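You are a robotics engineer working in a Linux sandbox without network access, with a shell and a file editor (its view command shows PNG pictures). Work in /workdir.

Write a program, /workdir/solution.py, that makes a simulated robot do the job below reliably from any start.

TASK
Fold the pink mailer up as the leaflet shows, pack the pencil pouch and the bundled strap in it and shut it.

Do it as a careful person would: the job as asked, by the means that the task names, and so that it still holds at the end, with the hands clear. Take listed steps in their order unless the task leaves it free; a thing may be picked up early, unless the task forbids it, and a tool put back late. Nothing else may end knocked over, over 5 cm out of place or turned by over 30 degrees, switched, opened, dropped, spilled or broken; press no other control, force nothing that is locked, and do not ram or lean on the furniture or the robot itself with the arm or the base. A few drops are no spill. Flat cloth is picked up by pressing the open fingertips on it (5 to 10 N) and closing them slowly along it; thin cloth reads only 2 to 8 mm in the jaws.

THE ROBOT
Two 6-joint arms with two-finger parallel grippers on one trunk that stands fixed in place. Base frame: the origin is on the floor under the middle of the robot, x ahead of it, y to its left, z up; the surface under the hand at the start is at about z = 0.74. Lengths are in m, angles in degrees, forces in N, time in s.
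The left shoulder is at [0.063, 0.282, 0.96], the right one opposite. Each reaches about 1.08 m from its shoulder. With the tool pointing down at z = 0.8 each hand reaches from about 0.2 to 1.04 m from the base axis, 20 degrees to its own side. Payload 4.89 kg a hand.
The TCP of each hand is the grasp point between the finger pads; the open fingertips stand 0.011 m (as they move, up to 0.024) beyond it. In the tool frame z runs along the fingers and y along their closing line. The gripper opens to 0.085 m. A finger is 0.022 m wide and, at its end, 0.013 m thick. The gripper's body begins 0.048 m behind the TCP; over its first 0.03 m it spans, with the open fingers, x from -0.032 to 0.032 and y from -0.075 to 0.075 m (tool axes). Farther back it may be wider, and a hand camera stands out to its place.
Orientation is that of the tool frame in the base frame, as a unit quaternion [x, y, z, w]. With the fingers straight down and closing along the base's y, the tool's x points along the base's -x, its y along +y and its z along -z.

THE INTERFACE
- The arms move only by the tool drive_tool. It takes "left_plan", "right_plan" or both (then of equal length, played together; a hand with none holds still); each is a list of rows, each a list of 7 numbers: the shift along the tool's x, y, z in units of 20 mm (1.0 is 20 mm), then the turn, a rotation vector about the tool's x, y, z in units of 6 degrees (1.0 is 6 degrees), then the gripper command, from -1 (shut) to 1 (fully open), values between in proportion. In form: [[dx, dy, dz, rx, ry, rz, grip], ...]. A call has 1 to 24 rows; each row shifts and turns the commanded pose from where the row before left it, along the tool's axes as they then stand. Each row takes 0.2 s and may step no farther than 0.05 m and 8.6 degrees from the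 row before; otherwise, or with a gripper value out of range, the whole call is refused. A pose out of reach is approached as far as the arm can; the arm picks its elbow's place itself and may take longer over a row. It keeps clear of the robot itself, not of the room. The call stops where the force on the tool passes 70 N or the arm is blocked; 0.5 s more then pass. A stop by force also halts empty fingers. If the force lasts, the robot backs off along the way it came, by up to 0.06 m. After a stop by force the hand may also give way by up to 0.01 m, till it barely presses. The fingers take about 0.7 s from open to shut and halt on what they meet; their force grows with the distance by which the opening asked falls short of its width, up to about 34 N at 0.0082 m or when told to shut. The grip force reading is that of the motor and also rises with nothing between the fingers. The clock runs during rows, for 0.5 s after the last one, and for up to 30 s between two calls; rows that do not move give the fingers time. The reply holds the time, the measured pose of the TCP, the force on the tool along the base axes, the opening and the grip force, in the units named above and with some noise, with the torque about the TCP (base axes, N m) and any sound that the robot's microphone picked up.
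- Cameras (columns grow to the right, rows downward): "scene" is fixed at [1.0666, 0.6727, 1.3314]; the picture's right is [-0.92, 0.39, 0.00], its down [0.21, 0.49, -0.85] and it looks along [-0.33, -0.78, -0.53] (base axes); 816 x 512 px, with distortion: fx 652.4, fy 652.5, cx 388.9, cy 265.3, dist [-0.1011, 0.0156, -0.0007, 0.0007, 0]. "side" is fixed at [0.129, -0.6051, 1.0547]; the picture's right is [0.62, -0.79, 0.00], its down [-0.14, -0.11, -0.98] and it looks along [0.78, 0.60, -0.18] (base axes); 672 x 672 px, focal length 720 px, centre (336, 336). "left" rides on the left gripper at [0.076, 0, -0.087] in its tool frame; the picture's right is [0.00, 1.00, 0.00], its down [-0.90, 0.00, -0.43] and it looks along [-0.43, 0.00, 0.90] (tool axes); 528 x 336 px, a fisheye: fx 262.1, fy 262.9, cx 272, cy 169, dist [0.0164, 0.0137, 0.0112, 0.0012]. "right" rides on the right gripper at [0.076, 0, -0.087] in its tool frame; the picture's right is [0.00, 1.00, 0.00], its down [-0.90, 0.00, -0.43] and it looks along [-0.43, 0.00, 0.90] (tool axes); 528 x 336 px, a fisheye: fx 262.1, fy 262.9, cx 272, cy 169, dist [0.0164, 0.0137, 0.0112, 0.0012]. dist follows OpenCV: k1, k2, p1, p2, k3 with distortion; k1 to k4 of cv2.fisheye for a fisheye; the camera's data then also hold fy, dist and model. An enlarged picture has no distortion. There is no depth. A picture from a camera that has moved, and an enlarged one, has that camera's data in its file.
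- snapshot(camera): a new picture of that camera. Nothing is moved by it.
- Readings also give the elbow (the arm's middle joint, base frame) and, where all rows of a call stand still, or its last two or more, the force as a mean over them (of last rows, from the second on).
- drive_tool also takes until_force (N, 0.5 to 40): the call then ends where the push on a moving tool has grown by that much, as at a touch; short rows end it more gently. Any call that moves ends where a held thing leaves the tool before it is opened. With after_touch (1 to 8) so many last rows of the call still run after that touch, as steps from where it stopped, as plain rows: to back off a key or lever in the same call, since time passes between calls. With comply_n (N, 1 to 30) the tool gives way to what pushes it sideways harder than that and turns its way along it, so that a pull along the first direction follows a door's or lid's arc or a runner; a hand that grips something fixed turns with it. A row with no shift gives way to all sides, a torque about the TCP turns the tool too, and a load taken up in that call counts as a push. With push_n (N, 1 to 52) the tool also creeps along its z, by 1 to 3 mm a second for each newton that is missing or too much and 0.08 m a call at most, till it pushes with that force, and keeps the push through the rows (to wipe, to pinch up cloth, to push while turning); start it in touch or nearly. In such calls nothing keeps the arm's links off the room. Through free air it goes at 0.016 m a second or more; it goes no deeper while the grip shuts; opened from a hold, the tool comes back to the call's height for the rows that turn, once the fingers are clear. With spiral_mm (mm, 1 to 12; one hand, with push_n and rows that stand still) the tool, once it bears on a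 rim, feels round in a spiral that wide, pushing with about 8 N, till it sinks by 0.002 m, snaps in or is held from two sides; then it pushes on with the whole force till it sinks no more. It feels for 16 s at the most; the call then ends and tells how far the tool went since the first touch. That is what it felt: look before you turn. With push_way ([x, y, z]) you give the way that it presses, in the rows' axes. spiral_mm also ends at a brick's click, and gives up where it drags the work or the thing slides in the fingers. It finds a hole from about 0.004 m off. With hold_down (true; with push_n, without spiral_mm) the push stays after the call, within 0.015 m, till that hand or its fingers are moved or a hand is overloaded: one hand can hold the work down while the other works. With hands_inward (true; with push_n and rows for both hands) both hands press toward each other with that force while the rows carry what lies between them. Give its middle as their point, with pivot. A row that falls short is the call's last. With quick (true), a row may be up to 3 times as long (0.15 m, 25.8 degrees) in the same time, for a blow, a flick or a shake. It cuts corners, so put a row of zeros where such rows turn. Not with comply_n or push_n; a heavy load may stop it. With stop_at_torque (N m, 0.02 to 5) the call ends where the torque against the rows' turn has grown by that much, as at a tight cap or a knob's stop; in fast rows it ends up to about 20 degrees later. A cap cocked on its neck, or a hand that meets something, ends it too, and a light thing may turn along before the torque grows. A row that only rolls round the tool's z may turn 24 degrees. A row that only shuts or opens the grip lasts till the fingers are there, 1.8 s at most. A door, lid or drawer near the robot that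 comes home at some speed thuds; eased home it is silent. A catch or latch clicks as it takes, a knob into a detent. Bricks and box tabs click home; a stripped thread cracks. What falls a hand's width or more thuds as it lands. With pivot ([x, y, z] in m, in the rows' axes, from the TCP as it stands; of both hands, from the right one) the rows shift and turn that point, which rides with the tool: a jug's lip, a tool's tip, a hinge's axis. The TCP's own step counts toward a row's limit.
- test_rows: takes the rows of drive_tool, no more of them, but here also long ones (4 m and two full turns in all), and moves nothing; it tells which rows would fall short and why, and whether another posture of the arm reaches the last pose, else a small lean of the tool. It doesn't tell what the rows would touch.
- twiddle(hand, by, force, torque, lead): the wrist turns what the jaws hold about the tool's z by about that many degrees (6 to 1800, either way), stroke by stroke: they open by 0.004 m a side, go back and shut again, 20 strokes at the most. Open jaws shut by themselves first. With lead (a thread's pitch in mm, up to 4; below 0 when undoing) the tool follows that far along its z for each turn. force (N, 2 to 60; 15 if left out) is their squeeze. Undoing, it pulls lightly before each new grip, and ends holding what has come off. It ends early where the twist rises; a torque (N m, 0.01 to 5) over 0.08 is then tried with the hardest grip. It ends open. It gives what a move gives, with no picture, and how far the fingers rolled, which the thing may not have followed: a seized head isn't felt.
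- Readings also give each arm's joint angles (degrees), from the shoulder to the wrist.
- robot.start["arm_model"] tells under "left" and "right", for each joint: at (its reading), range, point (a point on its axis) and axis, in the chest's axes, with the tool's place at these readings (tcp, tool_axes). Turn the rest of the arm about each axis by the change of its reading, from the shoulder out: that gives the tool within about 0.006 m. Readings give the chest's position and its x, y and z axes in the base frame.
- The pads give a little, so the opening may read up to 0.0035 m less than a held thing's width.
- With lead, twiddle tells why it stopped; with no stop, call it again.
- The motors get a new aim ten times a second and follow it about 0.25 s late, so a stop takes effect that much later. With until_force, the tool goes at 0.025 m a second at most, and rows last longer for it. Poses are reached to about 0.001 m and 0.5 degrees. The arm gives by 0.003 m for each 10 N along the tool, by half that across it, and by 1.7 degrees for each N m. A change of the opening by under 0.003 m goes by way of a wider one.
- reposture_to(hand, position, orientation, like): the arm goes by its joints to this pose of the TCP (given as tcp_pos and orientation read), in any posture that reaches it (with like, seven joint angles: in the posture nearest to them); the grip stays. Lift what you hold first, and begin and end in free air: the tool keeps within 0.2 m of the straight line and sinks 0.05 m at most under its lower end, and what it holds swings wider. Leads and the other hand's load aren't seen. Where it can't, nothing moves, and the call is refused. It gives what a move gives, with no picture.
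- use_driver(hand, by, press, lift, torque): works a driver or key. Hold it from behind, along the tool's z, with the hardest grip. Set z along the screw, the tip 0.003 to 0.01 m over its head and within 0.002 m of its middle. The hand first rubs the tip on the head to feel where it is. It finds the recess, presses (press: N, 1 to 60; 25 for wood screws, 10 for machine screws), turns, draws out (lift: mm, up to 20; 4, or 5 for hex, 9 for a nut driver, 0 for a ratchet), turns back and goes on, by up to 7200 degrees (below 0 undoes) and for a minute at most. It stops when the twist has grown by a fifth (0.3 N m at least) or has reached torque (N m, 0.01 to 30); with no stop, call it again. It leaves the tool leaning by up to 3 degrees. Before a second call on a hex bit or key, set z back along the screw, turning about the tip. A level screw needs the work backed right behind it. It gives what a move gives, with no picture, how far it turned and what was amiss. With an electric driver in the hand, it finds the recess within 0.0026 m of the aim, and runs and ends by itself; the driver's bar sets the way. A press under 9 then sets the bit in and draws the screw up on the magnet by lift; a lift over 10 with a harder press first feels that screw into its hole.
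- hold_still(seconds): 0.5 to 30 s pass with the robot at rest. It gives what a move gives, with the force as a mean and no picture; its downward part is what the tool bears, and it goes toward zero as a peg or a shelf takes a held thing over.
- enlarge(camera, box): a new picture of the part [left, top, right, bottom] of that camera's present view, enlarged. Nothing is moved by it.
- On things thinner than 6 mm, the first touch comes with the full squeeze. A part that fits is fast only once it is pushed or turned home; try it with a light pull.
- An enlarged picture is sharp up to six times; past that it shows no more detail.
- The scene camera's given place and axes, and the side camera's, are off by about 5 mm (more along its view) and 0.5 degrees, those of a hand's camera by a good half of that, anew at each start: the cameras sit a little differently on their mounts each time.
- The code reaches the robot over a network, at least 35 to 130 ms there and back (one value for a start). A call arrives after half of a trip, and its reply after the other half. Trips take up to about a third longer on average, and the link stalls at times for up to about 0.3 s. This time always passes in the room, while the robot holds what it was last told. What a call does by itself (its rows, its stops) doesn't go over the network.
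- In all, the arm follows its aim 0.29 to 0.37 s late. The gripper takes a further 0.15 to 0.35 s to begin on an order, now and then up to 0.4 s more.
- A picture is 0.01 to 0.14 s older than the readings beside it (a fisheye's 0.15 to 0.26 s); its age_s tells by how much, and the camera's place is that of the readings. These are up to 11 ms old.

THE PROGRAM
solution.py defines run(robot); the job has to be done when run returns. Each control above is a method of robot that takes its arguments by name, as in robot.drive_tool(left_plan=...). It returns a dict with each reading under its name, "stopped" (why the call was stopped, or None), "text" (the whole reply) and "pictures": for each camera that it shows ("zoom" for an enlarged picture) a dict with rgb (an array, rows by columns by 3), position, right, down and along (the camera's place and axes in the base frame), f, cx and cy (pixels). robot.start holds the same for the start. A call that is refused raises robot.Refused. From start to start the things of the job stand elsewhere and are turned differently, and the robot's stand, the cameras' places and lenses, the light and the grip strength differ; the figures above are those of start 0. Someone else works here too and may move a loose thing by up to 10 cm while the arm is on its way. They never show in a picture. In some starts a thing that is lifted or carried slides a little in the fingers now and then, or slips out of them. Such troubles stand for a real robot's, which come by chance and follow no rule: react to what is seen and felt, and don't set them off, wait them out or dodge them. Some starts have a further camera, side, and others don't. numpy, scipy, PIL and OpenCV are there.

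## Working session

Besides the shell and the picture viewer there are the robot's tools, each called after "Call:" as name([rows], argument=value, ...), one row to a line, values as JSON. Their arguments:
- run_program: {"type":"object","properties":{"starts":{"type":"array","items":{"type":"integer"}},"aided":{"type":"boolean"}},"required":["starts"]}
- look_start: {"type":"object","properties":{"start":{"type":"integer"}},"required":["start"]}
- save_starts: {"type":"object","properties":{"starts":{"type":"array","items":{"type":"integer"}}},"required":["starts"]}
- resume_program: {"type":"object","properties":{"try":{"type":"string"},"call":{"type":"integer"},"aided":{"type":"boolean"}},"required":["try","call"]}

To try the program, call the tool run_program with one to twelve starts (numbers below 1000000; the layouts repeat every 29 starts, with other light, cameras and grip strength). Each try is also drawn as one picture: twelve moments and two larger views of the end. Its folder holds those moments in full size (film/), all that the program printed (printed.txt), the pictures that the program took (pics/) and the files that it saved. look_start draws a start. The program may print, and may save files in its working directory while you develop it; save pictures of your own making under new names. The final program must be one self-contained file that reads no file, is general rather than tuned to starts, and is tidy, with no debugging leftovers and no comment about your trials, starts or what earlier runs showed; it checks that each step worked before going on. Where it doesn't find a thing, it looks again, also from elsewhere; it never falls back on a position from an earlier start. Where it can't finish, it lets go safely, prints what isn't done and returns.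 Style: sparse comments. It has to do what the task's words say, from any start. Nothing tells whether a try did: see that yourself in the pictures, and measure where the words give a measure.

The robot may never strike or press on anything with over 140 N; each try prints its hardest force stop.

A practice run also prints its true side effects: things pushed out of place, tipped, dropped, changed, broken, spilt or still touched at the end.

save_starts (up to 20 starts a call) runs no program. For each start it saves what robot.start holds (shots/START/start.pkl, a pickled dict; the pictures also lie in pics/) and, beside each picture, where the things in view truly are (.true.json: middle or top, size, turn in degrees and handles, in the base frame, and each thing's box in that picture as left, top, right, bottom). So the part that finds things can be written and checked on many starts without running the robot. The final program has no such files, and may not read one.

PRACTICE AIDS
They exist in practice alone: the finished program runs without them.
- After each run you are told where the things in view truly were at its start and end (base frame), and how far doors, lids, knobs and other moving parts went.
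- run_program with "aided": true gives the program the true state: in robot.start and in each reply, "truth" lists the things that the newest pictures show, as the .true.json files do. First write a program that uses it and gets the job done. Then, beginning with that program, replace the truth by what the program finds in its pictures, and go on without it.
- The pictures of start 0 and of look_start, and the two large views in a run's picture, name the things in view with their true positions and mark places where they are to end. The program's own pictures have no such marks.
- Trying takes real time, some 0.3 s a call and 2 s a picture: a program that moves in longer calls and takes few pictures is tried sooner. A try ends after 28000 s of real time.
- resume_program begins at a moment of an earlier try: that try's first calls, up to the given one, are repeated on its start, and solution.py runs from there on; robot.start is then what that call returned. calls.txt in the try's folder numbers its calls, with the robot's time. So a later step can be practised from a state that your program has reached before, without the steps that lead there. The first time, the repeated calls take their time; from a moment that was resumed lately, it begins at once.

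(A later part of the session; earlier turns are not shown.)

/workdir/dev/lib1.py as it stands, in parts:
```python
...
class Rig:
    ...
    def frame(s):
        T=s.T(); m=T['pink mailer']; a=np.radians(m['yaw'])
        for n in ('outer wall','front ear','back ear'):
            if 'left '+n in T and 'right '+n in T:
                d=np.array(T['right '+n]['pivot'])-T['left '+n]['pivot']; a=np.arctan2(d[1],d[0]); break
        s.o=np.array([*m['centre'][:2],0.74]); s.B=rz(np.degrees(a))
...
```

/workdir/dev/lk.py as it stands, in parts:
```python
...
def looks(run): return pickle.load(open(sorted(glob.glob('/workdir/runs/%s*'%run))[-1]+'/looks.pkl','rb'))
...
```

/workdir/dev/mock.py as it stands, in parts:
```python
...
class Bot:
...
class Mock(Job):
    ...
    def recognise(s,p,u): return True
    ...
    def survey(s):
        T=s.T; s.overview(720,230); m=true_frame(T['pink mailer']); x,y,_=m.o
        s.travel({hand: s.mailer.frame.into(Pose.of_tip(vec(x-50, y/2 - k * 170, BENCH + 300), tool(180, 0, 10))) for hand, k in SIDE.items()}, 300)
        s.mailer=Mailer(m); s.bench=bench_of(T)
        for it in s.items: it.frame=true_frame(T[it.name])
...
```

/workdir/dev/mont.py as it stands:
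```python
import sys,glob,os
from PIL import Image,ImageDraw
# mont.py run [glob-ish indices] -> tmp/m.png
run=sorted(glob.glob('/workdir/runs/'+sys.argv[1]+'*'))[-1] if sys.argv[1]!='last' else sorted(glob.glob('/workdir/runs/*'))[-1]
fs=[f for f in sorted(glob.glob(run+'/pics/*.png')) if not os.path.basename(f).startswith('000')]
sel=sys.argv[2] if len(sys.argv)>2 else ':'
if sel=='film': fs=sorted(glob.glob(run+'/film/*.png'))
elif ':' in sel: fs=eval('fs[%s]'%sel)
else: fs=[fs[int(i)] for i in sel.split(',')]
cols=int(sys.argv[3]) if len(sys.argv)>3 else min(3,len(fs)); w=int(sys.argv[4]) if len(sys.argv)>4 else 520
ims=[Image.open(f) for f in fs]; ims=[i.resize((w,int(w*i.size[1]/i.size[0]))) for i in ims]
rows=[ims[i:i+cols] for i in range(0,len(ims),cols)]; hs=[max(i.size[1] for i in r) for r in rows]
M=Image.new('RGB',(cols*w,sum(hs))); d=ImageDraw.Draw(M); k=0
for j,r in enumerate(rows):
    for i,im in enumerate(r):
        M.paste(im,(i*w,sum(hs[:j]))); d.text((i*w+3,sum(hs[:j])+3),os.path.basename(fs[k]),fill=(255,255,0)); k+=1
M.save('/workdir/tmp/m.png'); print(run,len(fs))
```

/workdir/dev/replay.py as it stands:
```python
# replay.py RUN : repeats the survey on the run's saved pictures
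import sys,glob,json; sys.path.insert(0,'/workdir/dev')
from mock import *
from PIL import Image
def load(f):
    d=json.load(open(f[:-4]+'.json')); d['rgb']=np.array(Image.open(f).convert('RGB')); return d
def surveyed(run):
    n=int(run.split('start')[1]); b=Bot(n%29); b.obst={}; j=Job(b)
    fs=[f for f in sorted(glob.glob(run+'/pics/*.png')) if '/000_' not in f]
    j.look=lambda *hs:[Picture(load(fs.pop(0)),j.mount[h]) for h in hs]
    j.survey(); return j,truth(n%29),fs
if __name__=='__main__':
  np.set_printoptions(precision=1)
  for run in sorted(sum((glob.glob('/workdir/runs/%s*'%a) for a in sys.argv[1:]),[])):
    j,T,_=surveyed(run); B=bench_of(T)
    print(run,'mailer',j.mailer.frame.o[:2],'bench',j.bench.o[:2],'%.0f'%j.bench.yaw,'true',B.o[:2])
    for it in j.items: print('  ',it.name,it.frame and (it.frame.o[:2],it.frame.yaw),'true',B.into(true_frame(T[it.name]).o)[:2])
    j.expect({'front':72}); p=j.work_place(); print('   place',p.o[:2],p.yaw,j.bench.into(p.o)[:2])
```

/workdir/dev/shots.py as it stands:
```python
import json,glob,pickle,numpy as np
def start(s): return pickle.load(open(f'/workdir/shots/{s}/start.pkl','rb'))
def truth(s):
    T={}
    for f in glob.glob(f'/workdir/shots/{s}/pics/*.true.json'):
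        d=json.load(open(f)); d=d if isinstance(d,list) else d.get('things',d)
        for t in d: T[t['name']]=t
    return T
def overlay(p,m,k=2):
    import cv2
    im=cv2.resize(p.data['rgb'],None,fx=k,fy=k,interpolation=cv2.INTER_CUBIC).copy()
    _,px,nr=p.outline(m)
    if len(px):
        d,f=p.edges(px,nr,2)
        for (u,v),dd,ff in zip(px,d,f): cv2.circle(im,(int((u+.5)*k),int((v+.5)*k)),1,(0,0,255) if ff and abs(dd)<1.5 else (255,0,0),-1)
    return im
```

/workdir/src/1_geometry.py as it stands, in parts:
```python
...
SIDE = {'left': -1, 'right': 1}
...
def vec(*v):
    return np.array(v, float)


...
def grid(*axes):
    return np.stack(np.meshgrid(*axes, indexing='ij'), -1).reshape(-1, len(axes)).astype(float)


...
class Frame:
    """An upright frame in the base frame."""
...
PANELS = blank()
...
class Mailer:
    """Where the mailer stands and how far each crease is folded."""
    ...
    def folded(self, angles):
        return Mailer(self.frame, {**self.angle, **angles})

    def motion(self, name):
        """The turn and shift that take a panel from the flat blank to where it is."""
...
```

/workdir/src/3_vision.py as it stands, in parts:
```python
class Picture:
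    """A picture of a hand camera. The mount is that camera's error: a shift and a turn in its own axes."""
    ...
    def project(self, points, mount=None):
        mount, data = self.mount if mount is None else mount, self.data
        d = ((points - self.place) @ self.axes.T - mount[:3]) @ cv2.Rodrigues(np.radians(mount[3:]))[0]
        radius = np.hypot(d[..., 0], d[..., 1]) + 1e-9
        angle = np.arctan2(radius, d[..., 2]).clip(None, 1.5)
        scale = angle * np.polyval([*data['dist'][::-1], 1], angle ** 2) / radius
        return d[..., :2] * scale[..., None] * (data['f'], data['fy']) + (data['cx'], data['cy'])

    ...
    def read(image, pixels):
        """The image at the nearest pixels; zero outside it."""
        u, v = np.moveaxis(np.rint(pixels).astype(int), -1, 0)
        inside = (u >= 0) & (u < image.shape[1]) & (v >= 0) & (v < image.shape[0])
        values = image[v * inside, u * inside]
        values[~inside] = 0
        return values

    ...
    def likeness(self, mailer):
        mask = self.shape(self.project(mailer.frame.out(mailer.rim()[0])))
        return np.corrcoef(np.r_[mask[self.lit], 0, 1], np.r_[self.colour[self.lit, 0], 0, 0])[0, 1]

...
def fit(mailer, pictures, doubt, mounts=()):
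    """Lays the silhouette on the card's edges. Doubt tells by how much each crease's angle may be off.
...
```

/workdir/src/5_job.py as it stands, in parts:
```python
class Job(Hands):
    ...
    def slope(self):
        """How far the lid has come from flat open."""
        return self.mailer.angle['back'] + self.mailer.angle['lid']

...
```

Call:
run_program(starts=[24,25,26,27,28])

```text
start 24: the program ran to its end; ended at 739 s after 367 calls; force stops 0; side effects: none; picture: runs/076_start24/film.png
truly, at the start (base frame, m): pink mailer middle [0.707, 0.104, 0.741], turned -95.0 degrees; pencil pouch middle [0.931, 0.251, 0.749], turned -22.0 degrees; pink mailer inside top [0.711, 0.103, 0.743], turned -95.0 degrees; bundled strap middle [0.885, -0.154, 0.748], turned 151.0 degrees; pink mailer right inner wall middle [0.69, -0.081, 0.741], turned to 0.0 degrees (shut 90.0, open 0.0); pivot pin middle [0.715, -0.27, 0.763], turned -90.0 degrees; pink mailer right wall top middle [0.693, -0.049, 0.741], turned to 0.0 degrees (shut 90.0, open 0.0); pink mailer left front ear middle [0.636, 0.222, 0.741], turned to -0.0 degrees (shut 90.0, open 0.0); pink mailer right front ear middle [0.615, 0.001, 0.741], turned to -0.0 degrees (shut 90.0, open 0.0); pink mailer right outer wall middle [0.696, -0.016, 0.741], turned to -0.0 degrees (shut 90.0, open 0.0); return spring middle [0.785, -0.27, 0.755], turned -90.0 degrees; press ram middle [0.865, -0.27, 0.791], turned -90.0 degrees; ball grip middle [0.715, -0.355, 0.758], turned -90.0 degrees; pink mailer right back ear middle [0.779, -0.015, 0.741], turned to 0.0 degrees (shut 90.0, open 0.0); pink mailer left inner wall middle [0.725, 0.289, 0.741], turned to 0.0 degrees (shut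 90.0, open 0.0); pink mailer left wall top middle [0.722, 0.257, 0.741], turned to 0.0 degrees (shut 90.0, open 0.0)
truly, at the end (base frame, m): pink mailer middle [0.663, 0.093, 0.741], turned -90.0 degrees; pencil pouch middle [0.657, 0.095, 0.752], turned -90.0 degrees; pink mailer inside top [0.667, 0.093, 0.743], turned -90.0 degrees; bundled strap middle [0.657, 0.094, 0.769], turned -90.0 degrees; pink mailer right wall top middle [0.663, 0.005, 0.8], turned to 90.8 degrees (shut 90.0, open 0.0); pink mailer left wall top middle [0.662, 0.18, 0.8], turned to 91.9 degrees (shut 90.0, open 0.0); pink mailer right outer wall middle [0.663, 0.002, 0.771], turned to 89.5 degrees (shut 90.0, open 0.0); pink mailer left outer wall middle [0.662, 0.184, 0.771], turned to 89.5 degrees (shut 90.0, open 0.0); pink mailer right front ear middle [0.631, 0.005, 0.771], turned to 89.4 degrees (shut 90.0, open 0.0); pink mailer left front ear middle [0.63, 0.18, 0.771], turned to 89.4 degrees (shut 90.0, open 0.0); pink mailer right lid wing middle [0.664, 0.013, 0.777], turned to 89.8 degrees (shut 90.0, open 0.0); pink mailer left lid wing middle [0.663, 0.173, 0.777], turned to 89.0 degrees (shut 90.0, open 0.0); pink mailer right inner wall middle [0.663, 0.009, 0.771], turned to 88.5 degrees (shut 90.0, open 0.0); pink mailer left inner wall middle [0.662, 0.177, 0.771], turned to 87.4 degrees (shut 90.0, open 0.0); pink mailer right back ear middle [0.693, 0.005, 0.769], turned to 89.5 degrees (shut 90.0, open 0.0); pivot pin middle [0.715, -0.27, 0.763], turned -90.0 degrees
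truly, parts that move: pink mailer right inner wall turns from 90 (shut) to 0 (open) degrees: 0 at the start, 0 to 108.1 on the way, 88.5 at the end; pink mailer right wall top turns from 90 (shut) to 0 (open) degrees: 0 at the start, 0 to 93.7 on the way, 90.8 at the end; pink mailer left front ear turns from 90 (shut) to 0 (open) degrees: -0 at the start, -1.1 to 150 on the way, 89.4 at the end; pink mailer right front ear turns from 90 (shut) to 0 (open) degrees: -0 at the start, -1.1 to 151.6 on the way, 89.4 at the end; pink mailer right outer wall turns from 90 (shut) to 0 (open) degrees: -0 at the start, -0 to 90.4 on the way, 89.5 at the end; pink mailer right back ear turns from 90 (shut) to 0 (open) degrees: 0 at the start, -27.5 to 146.5 on the way, 89.5 at the end; pink mailer left inner wall turns from 90 (shut) to 0 (open) degrees: 0 at the start, 0 to 109 on the way, 87.4 at the end; pink mailer left wall top turns from 90 (shut) to 0 (open) degrees: 0 at the start, 0 to 94.5 on the way, 91.9 at the end
Trying again, as the front panel is folded by only 21 degrees.
The mailer is folded, packed and shut.

start 25: the program ran to its end; ended at 729 s after 346 calls; force stops 0; side effects: none; picture: runs/076_start25/film.png
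truly, at the start (base frame, m): pink mailer middle [0.653, -0.084, 0.741], turned -98.0 degrees; pencil pouch middle [0.899, 0.086, 0.749], turned -178.0 degrees; pink mailer inside top [0.657, -0.085, 0.743], turned -98.0 degrees; bundled strap middle [0.924, -0.305, 0.748], turned 113.0 degrees; pink mailer right front ear middle [0.557, -0.183, 0.741], turned to -0.0 degrees (shut 90.0, open 0.0); pink mailer right inner wall middle [0.628, -0.268, 0.741], turned to 0.0 degrees (shut 90.0, open 0.0); pink mailer right wall top middle [0.633, -0.236, 0.741], turned to 0.0 degrees (shut 90.0, open 0.0); pink mailer right outer wall middle [0.637, -0.203, 0.741], turned to -0.0 degrees (shut 90.0, open 0.0); pink mailer front wall middle [0.57, -0.073, 0.741], turned to 0.0 degrees (shut 90.0, open 0.0); pink mailer right back ear middle [0.72, -0.205, 0.741], turned to 0.0 degrees (shut 90.0, open 0.0); pink mailer left inner wall middle [0.677, 0.1, 0.741], turned to 0.0 degrees (shut 90.0, open 0.0); pivot pin middle [0.665, -0.47, 0.763], turned -90.0 degrees; pink mailer left wall top middle [0.673, 0.068, 0.741], turned to 0.0 degrees (shut 90.0, open 0.0); pink mailer left outer wall middle [0.669, 0.035, 0.741], turned to -0.0 degrees (shut 90.0, open 0.0); pink mailer back wall middle [0.736, -0.095, 0.741], turned to -0.0 degrees (shut 90.0, open 0.0); pink mailer left front ear middle [0.586, 0.037, 0.741], turned to -0.0 degrees (shut 90.0, open 0.0)
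truly, at the end (base frame, m): pink mailer middle [0.616, -0.094, 0.741], turned -85.0 degrees; pencil pouch middle [0.61, -0.094, 0.752], turned 96.0 degrees; pink mailer inside top [0.62, -0.094, 0.743], turned -85.0 degrees; bundled strap middle [0.61, -0.096, 0.769], turned -84.0 degrees; pink mailer right wall top middle [0.624, -0.181, 0.8], turned to 91.7 degrees (shut 90.0, open 0.0); pink mailer left wall top middle [0.608, -0.007, 0.8], turned to 91.3 degrees (shut 90.0, open 0.0); pink mailer right outer wall middle [0.625, -0.185, 0.771], turned to 89.5 degrees (shut 90.0, open 0.0); pink mailer right front ear middle [0.592, -0.184, 0.771], turned to 89.4 degrees (shut 90.0, open 0.0); pink mailer left outer wall middle [0.607, -0.003, 0.771], turned to 89.5 degrees (shut 90.0, open 0.0); pink mailer left front ear middle [0.575, -0.01, 0.771], turned to 89.4 degrees (shut 90.0, open 0.0); pink mailer right lid wing middle [0.624, -0.174, 0.777], turned to 89.0 degrees (shut 90.0, open 0.0); pink mailer right inner wall middle [0.624, -0.178, 0.771], turned to 87.6 degrees (shut 90.0, open 0.0); pink mailer left lid wing middle [0.609, -0.015, 0.777], turned to 90.3 degrees (shut 90.0, open 0.0); pink mailer left inner wall middle [0.608, -0.011, 0.771], turned to 88.0 degrees (shut 90.0, open 0.0); pink mailer right back ear middle [0.654, -0.179, 0.769], turned to 89.5 degrees (shut 90.0, open 0.0); pivot pin middle [0.665, -0.47, 0.763], turned -90.0 degrees
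truly, parts that move: pink mailer right front ear turns from 90 (shut) to 0 (open) degrees: -0 at the start, -1.2 to 155.1 on the way, 89.4 at the end; pink mailer right inner wall turns from 90 (shut) to 0 (open) degrees: 0 at the start, 0 to 109.4 on the way, 87.6 at the end; pink mailer right wall top turns from 90 (shut) to 0 (open) degrees: 0 at the start, 0 to 93.6 on the way, 91.7 at the end; pink mailer right outer wall turns from 90 (shut) to 0 (open) degrees: -0 at the start, -0 to 90.4 on the way, 89.5 at the end; pink mailer front wall turns from 90 (shut) to 0 (open) degrees: 0 at the start, 0 to 96.8 on the way, 85.5 at the end; pink mailer right back ear turns from 90 (shut) to 0 (open) degrees: 0 at the start, -28 to 151.3 on the way, 89.5 at the end; pink mailer left inner wall turns from 90 (shut) to 0 (open) degrees: 0 at the start, 0 to 102.9 on the way, 88 at the end; pink mailer left wall top turns from 90 (shut) to 0 (open) degrees: 0 at the start, 0 to 94 on the way, 91.3 at the end
Trying again, as the lid panel is folded by only 81 degrees.
The mailer is folded, packed and shut.

start 26: the program ran to its end; ended at 677 s after 326 calls; force stops 0; side effects: none; picture: runs/076_start26/film.png
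truly, at the start (base frame, m): pink mailer middle [0.718, 0.113, 0.741], turned -114.0 degrees; pencil pouch middle [0.922, 0.308, 0.749], turned 179.0 degrees; pink mailer inside top [0.721, 0.111, 0.743], turned -114.0 degrees; bundled strap middle [0.824, -0.159, 0.748], turned 135.0 degrees; pink mailer left front ear middle [0.687, 0.248, 0.741], turned to -0.0 degrees (shut 90.0, open 0.0); pink mailer left wall top middle [0.78, 0.253, 0.741], turned to 0.0 degrees (shut 90.0, open 0.0); pink mailer left inner wall middle [0.793, 0.283, 0.741], turned to 0.0 degrees (shut 90.0, open 0.0); pink mailer left outer wall middle [0.766, 0.223, 0.741], turned to -0.0 degrees (shut 90.0, open 0.0); pink mailer front wall middle [0.642, 0.146, 0.741], turned to 0.0 degrees (shut 90.0, open 0.0); pink mailer right inner wall middle [0.643, -0.057, 0.741], turned to 0.0 degrees (shut 90.0, open 0.0); pink mailer left back ear middle [0.838, 0.182, 0.741], turned to 0.0 degrees (shut 90.0, open 0.0); pivot pin middle [0.715, -0.27, 0.763], turned -90.0 degrees; pink mailer right wall top middle [0.656, -0.027, 0.741], turned to 0.0 degrees (shut 90.0, open 0.0); pink mailer right front ear middle [0.598, 0.044, 0.741], turned to -0.0 degrees (shut 90.0, open 0.0); pink mailer right outer wall middle [0.669, 0.003, 0.741], turned to -0.0 degrees (shut 90.0, open 0.0); ball grip middle [0.715, -0.355, 0.758], turned -90.0 degrees
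truly, at the end (base frame, m): pink mailer middle [0.666, 0.101, 0.741], turned -88.0 degrees; pencil pouch middle [0.659, 0.1, 0.752], turned 92.0 degrees; pink mailer inside top [0.67, 0.101, 0.743], turned -88.0 degrees; bundled strap middle [0.658, 0.101, 0.769], turned -88.0 degrees; pink mailer left wall top middle [0.662, 0.189, 0.8], turned to 93.6 degrees (shut 90.0, open 0.0); pink mailer right wall top middle [0.67, 0.014, 0.8], turned to 90.8 degrees (shut 90.0, open 0.0); pink mailer left outer wall middle [0.662, 0.192, 0.771], turned to 89.5 degrees (shut 90.0, open 0.0); pink mailer left front ear middle [0.63, 0.187, 0.771], turned to 89.4 degrees (shut 90.0, open 0.0); pink mailer right outer wall middle [0.67, 0.01, 0.771], turned to 89.5 degrees (shut 90.0, open 0.0); pink mailer right front ear middle [0.637, 0.012, 0.771], turned to 89.4 degrees (shut 90.0, open 0.0); pink mailer left lid wing middle [0.663, 0.181, 0.777], turned to 89.0 degrees (shut 90.0, open 0.0); pink mailer left inner wall middle [0.662, 0.185, 0.771], turned to 85.7 degrees (shut 90.0, open 0.0); pink mailer right lid wing middle [0.67, 0.022, 0.777], turned to 90.3 degrees (shut 90.0, open 0.0); pink mailer right inner wall middle [0.669, 0.017, 0.771], turned to 88.5 degrees (shut 90.0, open 0.0); pink mailer left back ear middle [0.692, 0.19, 0.769], turned to 89.5 degrees (shut 90.0, open 0.0); pivot pin middle [0.715, -0.27, 0.763], turned -90.0 degrees
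truly, parts that move: pink mailer left front ear turns from 90 (shut) to 0 (open) degrees: -0 at the start, -1.2 to 152.2 on the way, 89.4 at the end; pink mailer left wall top turns from 90 (shut) to 0 (open) degrees: 0 at the start, 0 to 95 on the way, 93.6 at the end; pink mailer left inner wall turns from 90 (shut) to 0 (open) degrees: 0 at the start, 0 to 102.3 on the way, 85.7 at the end; pink mailer left outer wall turns from 90 (shut) to 0 (open) degrees: -0 at the start, -0.1 to 90.5 on the way, 89.5 at the end; pink mailer front wall turns from 90 (shut) to 0 (open) degrees: 0 at the start, 0 to 97.1 on the way, 85.9 at the end; pink mailer right inner wall turns from 90 (shut) to 0 (open) degrees: 0 at the start, 0 to 108.7 on the way, 88.5 at the end; pink mailer left back ear turns from 90 (shut) to 0 (open) degrees: 0 at the start, -27.6 to 149.5 on the way, 89.5 at the end; pink mailer right wall top turns from 90 (shut) to 0 (open) degrees: 0 at the start, 0 to 93.8 on the way, 90.8 at the end
The mailer is folded, packed and shut.

start 27: the program ran to its end; ended at 649 s after 328 calls; force stops 0; side effects: none; picture: runs/076_start27/film.png
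truly, at the start (base frame, m): pink mailer middle [0.723, 0.075, 0.741], turned -110.0 degrees; pencil pouch middle [0.942, 0.201, 0.749], turned -19.0 degrees; pink mailer inside top [0.726, 0.073, 0.743], turned -110.0 degrees; bundled strap middle [0.825, -0.278, 0.748], turned -9.0 degrees; pink mailer left front ear middle [0.684, 0.207, 0.741], turned to -0.0 degrees (shut 90.0, open 0.0); pink mailer front wall middle [0.644, 0.104, 0.741], turned to 0.0 degrees (shut 90.0, open 0.0); pink mailer left outer wall middle [0.764, 0.188, 0.741], turned to -0.0 degrees (shut 90.0, open 0.0); pink mailer left wall top middle [0.775, 0.219, 0.741], turned to 0.0 degrees (shut 90.0, open 0.0); pink mailer left inner wall middle [0.787, 0.249, 0.741], turned to 0.0 degrees (shut 90.0, open 0.0); pink mailer right front ear middle [0.607, -0.001, 0.741], turned to -0.0 degrees (shut 90.0, open 0.0); ball grip middle [0.715, -0.455, 0.758], turned -90.0 degrees; pink mailer left back ear middle [0.838, 0.151, 0.741], turned to 0.0 degrees (shut 90.0, open 0.0); pink mailer right outer wall middle [0.681, -0.038, 0.741], turned to -0.0 degrees (shut 90.0, open 0.0); pink mailer back wall middle [0.801, 0.046, 0.741], turned to -0.0 degrees (shut 90.0, open 0.0); pivot pin middle [0.715, -0.37, 0.763], turned -90.0 degrees
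truly, at the end (base frame, m): pink mailer middle [0.669, 0.014, 0.741], turned -83.0 degrees; pencil pouch middle [0.663, 0.015, 0.752], turned -83.0 degrees; pink mailer inside top [0.673, 0.014, 0.743], turned -83.0 degrees; bundled strap middle [0.662, 0.014, 0.769], turned 97.0 degrees; pink mailer left wall top middle [0.659, 0.101, 0.8], turned to 91.8 degrees (shut 90.0, open 0.0); pink mailer right wall top middle [0.679, -0.073, 0.801], turned to 90.3 degrees (shut 90.0, open 0.0); pink mailer left front ear middle [0.627, 0.097, 0.771], turned to 89.4 degrees (shut 90.0, open 0.0); pink mailer left outer wall middle [0.658, 0.104, 0.771], turned to 89.5 degrees (shut 90.0, open 0.0); pink mailer right outer wall middle [0.68, -0.077, 0.771], turned to 89.5 degrees (shut 90.0, open 0.0); pink mailer right front ear middle [0.647, -0.077, 0.771], turned to 89.4 degrees (shut 90.0, open 0.0); pink mailer left lid wing middle [0.66, 0.093, 0.777], turned to 89.0 degrees (shut 90.0, open 0.0); pink mailer left inner wall middle [0.659, 0.097, 0.771], turned to 87.5 degrees (shut 90.0, open 0.0); pink mailer right lid wing middle [0.679, -0.065, 0.777], turned to 89.6 degrees (shut 90.0, open 0.0); pink mailer right inner wall middle [0.679, -0.07, 0.771], turned to 89.0 degrees (shut 90.0, open 0.0); pink mailer left back ear middle [0.688, 0.104, 0.769], turned to 89.5 degrees (shut 90.0, open 0.0); pink mailer right back ear middle [0.709, -0.07, 0.769], turned to 89.5 degrees (shut 90.0, open 0.0)
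truly, parts that move: pink mailer left front ear turns from 90 (shut) to 0 (open) degrees: -0 at the start, -1.2 to 150 on the way, 89.4 at the end; pink mailer front wall turns from 90 (shut) to 0 (open) degrees: 0 at the start, 0 to 94.5 on the way, 86.2 at the end; pink mailer left outer wall turns from 90 (shut) to 0 (open) degrees: -0 at the start, -0.1 to 90.4 on the way, 89.5 at the end; pink mailer left wall top turns from 90 (shut) to 0 (open) degrees: 0 at the start, 0 to 93.7 on the way, 91.8 at the end; pink mailer left inner wall turns from 90 (shut) to 0 (open) degrees: 0 at the start, 0 to 109.1 on the way, 87.5 at the end; pink mailer right front ear turns from 90 (shut) to 0 (open) degrees: -0 at the start, -1.2 to 161.2 on the way, 89.4 at the end; pink mailer left back ear turns from 90 (shut) to 0 (open) degrees: 0 at the start, -25.8 to 150.1 on the way, 89.5 at the end; pink mailer right outer wall turns from 90 (shut) to 0 (open) degrees: -0 at the start, -0 to 90.4 on the way, 89.5 at the end
The mailer is folded, packed and shut.

start 28: the program ran to its end; ended at 669 s after 322 calls; force stops 0; side effects: none; picture: runs/076_start28/film.png
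truly, at the start (base frame, m): pink mailer middle [0.725, -0.098, 0.741], turned -71.0 degrees; pencil pouch middle [0.832, 0.165, 0.749], turned -6.0 degrees; pink mailer inside top [0.729, -0.097, 0.743], turned -71.0 degrees; bundled strap middle [0.956, -0.273, 0.748], turned 101.0 degrees; pivot pin middle [0.715, -0.42, 0.763], turned -90.0 degrees; pink mailer left inner wall middle [0.665, 0.078, 0.741], turned to 0.0 degrees (shut 90.0, open 0.0); ball grip middle [0.715, -0.505, 0.758], turned -90.0 degrees; return spring middle [0.785, -0.42, 0.755], turned -90.0 degrees; press ram middle [0.865, -0.42, 0.791], turned -90.0 degrees; pink mailer left wall top middle [0.675, 0.047, 0.741], turned to 0.0 degrees (shut 90.0, open 0.0); pink mailer left outer wall middle [0.686, 0.016, 0.741], turned to -0.0 degrees (shut 90.0, open 0.0); pink mailer left back ear middle [0.767, 0.034, 0.741], turned to 0.0 degrees (shut 90.0, open 0.0); upper die middle [0.785, -0.505, 0.752], turned -90.0 degrees; pink mailer right front ear middle [0.683, -0.23, 0.741], turned to -0.0 degrees (shut 90.0, open 0.0); pink mailer right inner wall middle [0.785, -0.274, 0.741], turned to 0.0 degrees (shut 90.0, open 0.0); pink mailer right wall top middle [0.775, -0.243, 0.741], turned to 0.0 degrees (shut 90.0, open 0.0)
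truly, at the end (base frame, m): pink mailer middle [0.675, -0.045, 0.741], turned -94.0 degrees; pencil pouch middle [0.667, -0.043, 0.752], turned -94.0 degrees; pink mailer inside top [0.679, -0.045, 0.743], turned -94.0 degrees; bundled strap middle [0.665, -0.043, 0.769], turned -94.0 degrees; pink mailer left wall top middle [0.681, 0.043, 0.8], turned to 91.9 degrees (shut 90.0, open 0.0); pink mailer right wall top middle [0.669, -0.132, 0.8], turned to 90.9 degrees (shut 90.0, open 0.0); pink mailer left outer wall middle [0.681, 0.046, 0.771], turned to 89.5 degrees (shut 90.0, open 0.0); pink mailer left front ear middle [0.648, 0.045, 0.771], turned to 89.4 degrees (shut 90.0, open 0.0); pink mailer right outer wall middle [0.669, -0.136, 0.771], turned to 89.5 degrees (shut 90.0, open 0.0); pink mailer right front ear middle [0.636, -0.13, 0.771], turned to 89.4 degrees (shut 90.0, open 0.0); pink mailer left lid wing middle [0.681, 0.035, 0.777], turned to 89.0 degrees (shut 90.0, open 0.0); pink mailer left inner wall middle [0.68, 0.039, 0.771], turned to 87.4 degrees (shut 90.0, open 0.0); pink mailer right lid wing middle [0.67, -0.124, 0.777], turned to 89.5 degrees (shut 90.0, open 0.0); pink mailer right inner wall middle [0.669, -0.129, 0.771], turned to 88.4 degrees (shut 90.0, open 0.0); pink mailer left back ear middle [0.71, 0.041, 0.769], turned to 89.5 degrees (shut 90.0, open 0.0); pink mailer right back ear middle [0.698, -0.134, 0.769], turned to 89.5 degrees (shut 90.0, open 0.0)
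truly, parts that move: pink mailer left inner wall turns from 90 (shut) to 0 (open) degrees: 0 at the start, 0 to 101.8 on the way, 87.4 at the end; pink mailer left wall top turns from 90 (shut) to 0 (open) degrees: 0 at the start, 0 to 93.9 on the way, 91.9 at the end; pink mailer left outer wall turns from 90 (shut) to 0 (open) degrees: -0 at the start, -0 to 90.4 on the way, 89.5 at the end; pink mailer left back ear turns from 90 (shut) to 0 (open) degrees: 0 at the start, -29.9 to 150.1 on the way, 89.5 at the end; pink mailer right front ear turns from 90 (shut) to 0 (open) degrees: -0 at the start, -1.2 to 157.4 on the way, 89.4 at the end; pink mailer right inner wall turns from 90 (shut) to 0 (open) degrees: 0 at the start, 0 to 107.8 on the way, 88.4 at the end; pink mailer right wall top turns from 90 (shut) to 0 (open) degrees: 0 at the start, 0 to 93.9 on the way, 90.9 at the end; pink mailer right outer wall turns from 90 (shut) to 0 (open) degrees: -0 at the start, -0.1 to 90.4 on the way, 89.5 at the end
The mailer is folded, packed and shut.
```

```bash
cd /workdir
cat > dev/ends.py <<'E'
import sys,glob
from PIL import Image,ImageDraw
fs=[]
for a in sys.argv[1:]:
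    for d in sorted(glob.glob('/workdir/runs/'+a+'*')):
        fs+=[f for f in sorted(glob.glob(d+'/pics/*_[lr]*.png'))][-2:]
W,H=300,220; M=Image.new('RGB',(6*W,H*((len(fs)+5)//6))); D=ImageDraw.Draw(M)
for i,f in enumerate(fs):
    M.paste(Image.open(f).crop((140,0,390,183)).resize((W,H)),(i%6*W,i//6*H)); D.text((i%6*W+3,i//6*H+3),f.split('/')[3]+' '+f.split('/')[-1],fill=(255,255,0))
M.save('/workdir/tmp/m1.png')
E
python dev/ends.py 073_start20 073_start23 076; python dev/mont.py 076_start25 '-6:' 3 520
```

```text
/workdir/runs/076_start25 6
```

View /workdir/tmp/m1.png

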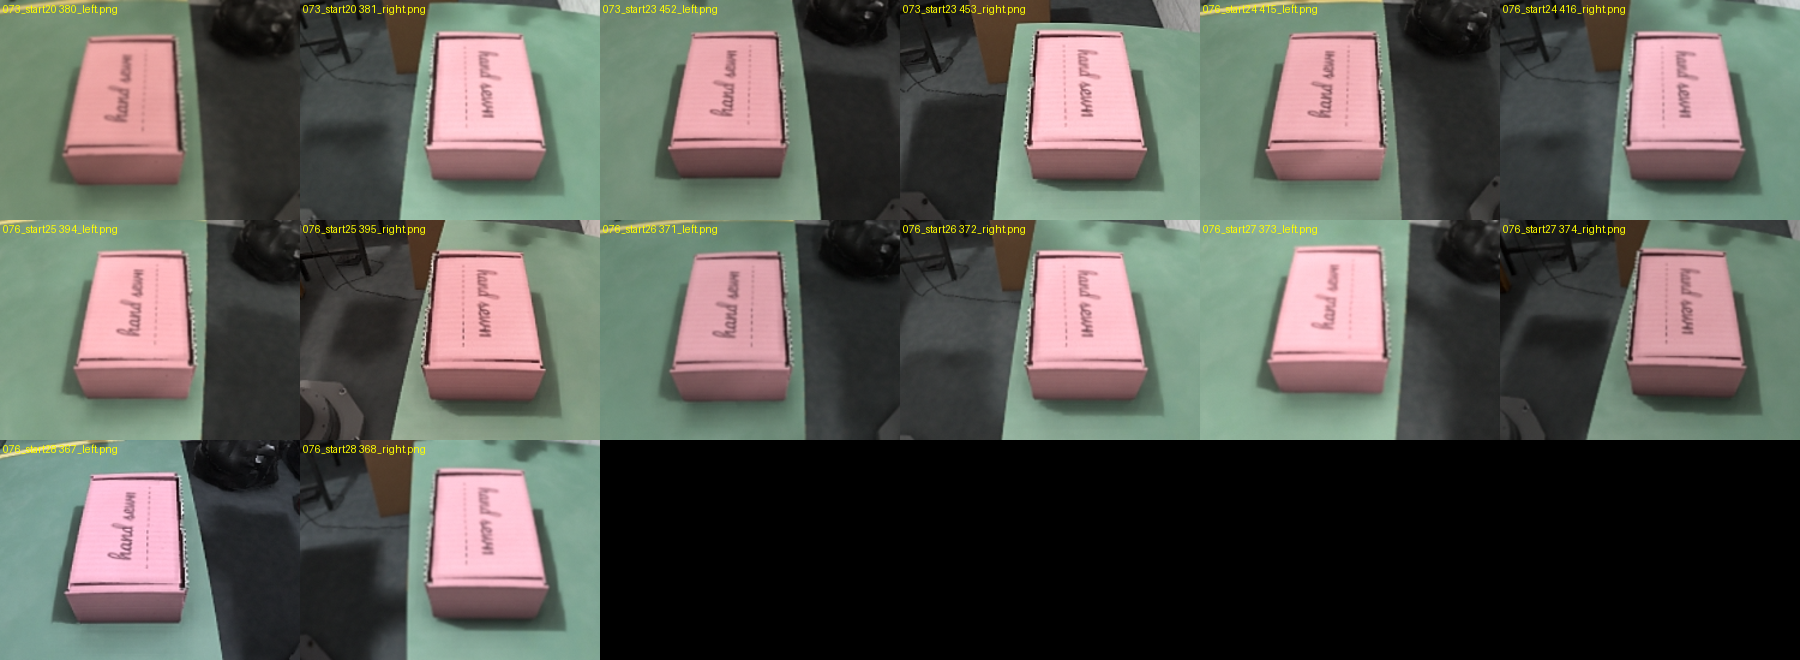

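View /workdir/tmp/m.png

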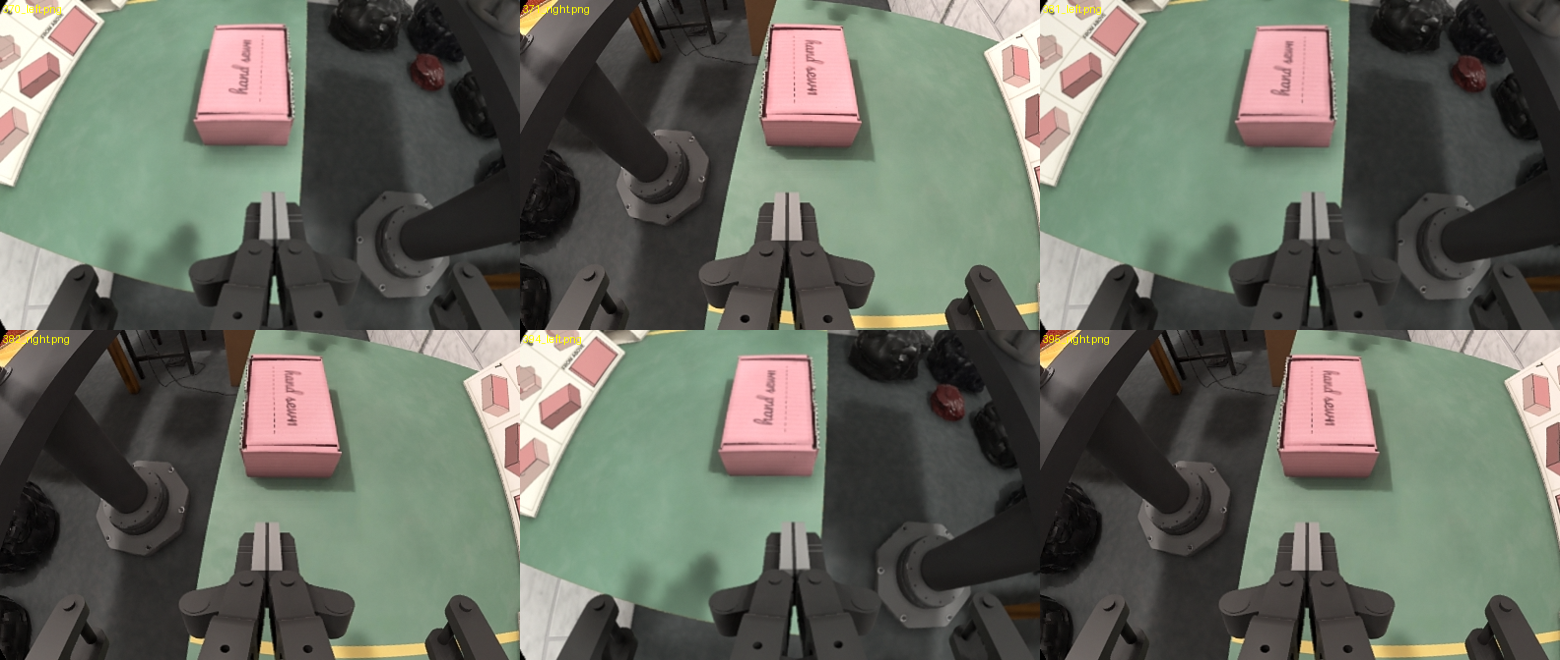

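```bash
cd /workdir; cat > tmp/lidchk.py <<'E'
import sys; sys.path.insert(0,'/workdir/dev')
from replay import *
from shots import overlay
import mock
np.set_printoptions(precision=1)
Bot0=mock.Bot
out=[]
for run,at,idx in (('076_start25',(616,-94,-85),-6),('073_start21',(520,-36,-74),-6),('076_start26',(666,101,-88),-2)):
    run='/workdir/runs/'+run
    b=Bot(0); b.obst={}; j=Job(b); fs=[f for f in sorted(glob.glob(run+'/pics/*.png')) if '/000_' not in f]; allf=list(fs)
    j.look=lambda *hs:[Picture(load(fs.pop(0)),j.mount[h]) for h in hs]; j.survey()
    for i in range(idx,0,2):
        P=[Picture(load(f),j.mount[h]) for f,h in zip(allf[i:][:2],SIDE)]
        A={k:90. for k in PANELS}; A.update(base=0,front=87,back=89)
        for d in (0,0,0),(3,2,1),(-3,-2,-1):
            j.mailer=Mailer(Frame(*(vec(*at)+d)),A); ok=j.recognise(P,['lid']); m0,sh=fit(Mailer(Frame(*(vec(*at)+d)),A),P,{n:12 if n=='lid' else 3 for n in PANELS if n!='base'})
            print(run[-11:],i,ok,j.mailer.frame.o[:2],'lid %.1f'%j.mailer.angle['lid'],'first fit lid %.1f back %.1f share %.2f'%(m0.angle['lid'],m0.angle['back'],sh),'like',np.array([np.mean([p.likeness(m0.folded({'lid':a})) for p in P]) for a in (70,80,90,100)])*1000)
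E
python tmp/lidchk.py; grep -h "SEE.*shut" runs/07[0-5]*/log.txt | wc -l
```

```text
076_start25 -6 True [620.1 -92.9] lid 81.5 first fit lid 90.0 back 90.8 share 0.92 like [661.9 681.6 685.3 685.3]
076_start25 -6 True [620.1 -92.9] lid 81.5 first fit lid 83.6 back 90.8 share 0.91 like [662.  681.9 685.6 685.6]
076_start25 -6 True [620.1 -92.9] lid 81.5 first fit lid 81.7 back 90.9 share 0.86 like [661.9 681.9 685.6 685.6]
076_start25 -4 True [620.5 -92.7] lid 94.0 first fit lid 83.4 back 90.8 share 0.93 like [668.7 688.6 691.7 691.7]
076_start25 -4 True [620.  -92.5] lid 90.0 first fit lid 80.7 back 90.9 share 0.86 like [668.6 688.6 691.8 691.8]
076_start25 -4 True [620.9 -92.6] lid 93.7 first fit lid 90.5 back 93.3 share 0.79 like [673.8 687.1 681.8 681.6]
076_start25 -2 True [616.2 -93. ] lid 94.6 first fit lid 94.3 back 90.8 share 0.85 like [668.9 686.6 687.3 686.4]
076_start25 -2 True [616.2 -93.2] lid 94.4 first fit lid 90.0 back 90.7 share 0.89 like [669.1 687.6 690.9 690.9]
076_start25 -2 True [616.2 -93.2] lid 94.4 first fit lid 90.0 back 90.7 share 0.89 like [669.1 687.6 690.9 690.9]
073_start21 -6 True [524.6 -35.8] lid 83.2 first fit lid 92.2 back 90.4 share 0.85 like [631.8 647.6 645.9 645.8]
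073_start21 -6 True [524.6 -35.8] lid 83.2 first fit lid 92.2 back 90.4 share 0.86 like [631.8 647.6 645.9 645.8]
073_start21 -6 True [524.7 -35.8] lid 83.1 first fit lid 92.2 back 90.4 share 0.86 like [631.9 647.7 645.9 645.9]
073_start21 -4 True [524.5 -35.7] lid 83.3 first fit lid 83.4 back 90.7 share 0.91 like [631.  648.  649.4 649.4]
073_start21 -4 True [524.6 -35.4] lid 92.4 first fit lid 92.2 back 90.5 share 0.87 like [630.2 645.6 643.9 643.8]
073_start21 -4 True [524.4 -35.3] lid 90.0 first fit lid 90.0 back 90.5 share 0.92 like [631.2 647.7 649.6 649.6]
073_start21 -2 True [520.3 -36.8] lid 92.5 first fit lid 92.3 back 90.6 share 0.86 like [632.5 647.5 645.8 645.5]
073_start21 -2 True [520.3 -36.8] lid 92.5 first fit lid 92.3 back 90.6 share 0.86 like [632.4 647.6 645.8 645.5]
073_start21 -2 True [520.2 -37.2] lid 83.1 first fit lid 83.2 back 90.8 share 0.92 like [633.8 649.7 651.2 651.2]
076_start26 -2 True [665.4  99.8] lid 93.2 first fit lid 92.8 back 90.3 share 0.87 like [671.5 692.3 692.7 692.2]
076_start26 -2 True [665.4  99.8] lid 93.2 first fit lid 92.8 back 90.3 share 0.87 like [671.5 692.3 692.7 692.2]
076_start26 -2 True [665.3 100.2] lid 92.8 first fit lid 78.3 back 90.7 share 0.83 like [672.4 694.4 697.3 697.3]
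21
```

```bash
cd /workdir; cat > tmp/lid2.py <<'E'
import sys; sys.path.insert(0,'/workdir/dev')
from replay import *
import pickle,time
np.set_printoptions(precision=2)
def scores(mailer,pictures):
    flat=grid(np.arange(-66,67,1.5),np.arange(126,206,1.5),[0])
    marks=[cv2.GaussianBlur(p.reds[0],(0,0),3)-p.reds[0] for p in pictures]
    def agreement(angle):
        R,shift=mailer.folded({'lid':angle}).motion('lid')
        pts=mailer.frame.out(flat@R.T+shift)
        return np.corrcoef([p.read(m,p.project(pts)) for p,m in zip(pictures,marks)])[0,1]
    A=np.arange(70,101); return A,np.array([agreement(a) for a in A])
for d in sorted(glob.glob('runs/06[4-9]*')+glob.glob('runs/07[0-5]*')):
    try: L=pickle.load(open(d+'/looks.pkl','rb'))
    except: continue
    for l in L:
        if 'shut' not in l['where'] or len(l['hands'])<2 or 'reopen' in l['where']: continue
        st=l['state']; P=[Picture(x,np.array(st['mount'][h])) for x,h in zip(l['data'],l['hands'])]
        j=Job(Bot(0)); j.mailer=Mailer(Frame(*st['frame']),st['angle']); ok=j.recognise(P,['lid'])
        t=time.time(); A,s=scores(j.mailer,P); T=l['truth']; b=j.mailer.angle['back']
        wz=[T[n]['centre'][2] for n in T if 'wing' in n][:1]; tl=T.get('lid',{}).get('now')
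        print(d[5:],ok,'sil %.0f'%j.slope(),'print %.0f'%(b+A[s.argmax()]),'%.2f'%s.max(),'next %.2f'%s[abs(A-A[s.argmax()])>4].max(),'wz',wz,tl)
E
python tmp/lid2.py
```

```text
064_start10 True sil 173 print 172 0.81 next 0.30 wz [0.788] None
064_start2 True sil 175 print 173 0.84 next 0.29 wz [0.786] None
065_start14 True sil 143 print 159 0.24 next 0.20 wz [0.815] None
065_start3 True sil 184 print 184 0.71 next 0.22 wz [0.777] None
065_start5 True sil 181 print 184 0.84 next 0.24 wz [0.777] None
066_start10 True sil 183 print 185 0.80 next 0.24 wz [0.777] None
066_start8 True sil 179 print 183 0.69 next 0.21 wz [0.777] None
067_start0 True sil 184 print 184 0.75 next 0.19 wz [0.777] None
067_start1 True sil 179 print 185 0.78 next 0.23 wz [0.777] None
067_start14 True sil 182 print 184 0.86 next 0.22 wz [0.777] None
067_start2 True sil 182 print 183 0.84 next 0.22 wz [0.777] None
067_start4 True sil 178 print 183 0.83 next 0.24 wz [0.777] None
067_start6 True sil 185 print 185 0.60 next 0.15 wz [0.777] None
067_start7 True sil 183 print 183 0.84 next 0.20 wz [0.777] None
068_start11 True sil 181 print 184 0.78 next 0.17 wz [0.777] None
068_start3 True sil 183 print 184 0.80 next 0.21 wz [0.777] None
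068_start5 True sil 180 print 183 0.80 next 0.24 wz [0.777] None
069_start13 True sil 183 print 185 0.75 next 0.21 wz [0.777] None
070_start12 True sil 179 print 183 0.68 next 0.20 wz [0.777] None
070_start17 True sil 195 print 183 0.72 next 0.30 wz [0.777] None
070_start18 True sil 179 print 183 0.75 next 0.21 wz [0.777] None
070_start19 True sil 180 print 184 0.75 next 0.24 wz [0.777] None
071_start30 True sil 179 print 184 0.85 next 0.26 wz [0.777] None
071_start39 True sil 182 print 184 0.82 next 0.23 wz [0.777] None
071_start43 True sil 183 print 185 0.74 next 0.17 wz [0.777] None
071_start58 True sil 182 print 184 0.70 next 0.18 wz [0.777] None
071_start62 True sil 179 print 184 0.69 next 0.22 wz [0.777] None
071_start65 True sil 184 print 185 0.81 next 0.23 wz [0.777] None
071_start67 True sil 181 print 185 0.62 next 0.18 wz [0.777] None
072_start45 True sil 179 print 183 0.84 next 0.24 wz [0.777] None
072_start59 True sil 179 print 184 0.82 next 0.23 wz [0.777] None
072_start68 True sil 179 print 184 0.87 next 0.27 wz [0.777] None
072_start72 True sil 179 print 185 0.61 next 0.15 wz [0.777] None
075_start22 True sil 184 print 184 0.69 next 0.19 wz [0.777] None
075_start23 True sil 179 print 184 0.66 next 0.17 wz [0.777] None
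075_start42 True sil 179 print 184 0.82 next 0.29 wz [0.777] None
075_start51 True sil 181 print 183 0.68 next 0.16 wz [0.777] None
```

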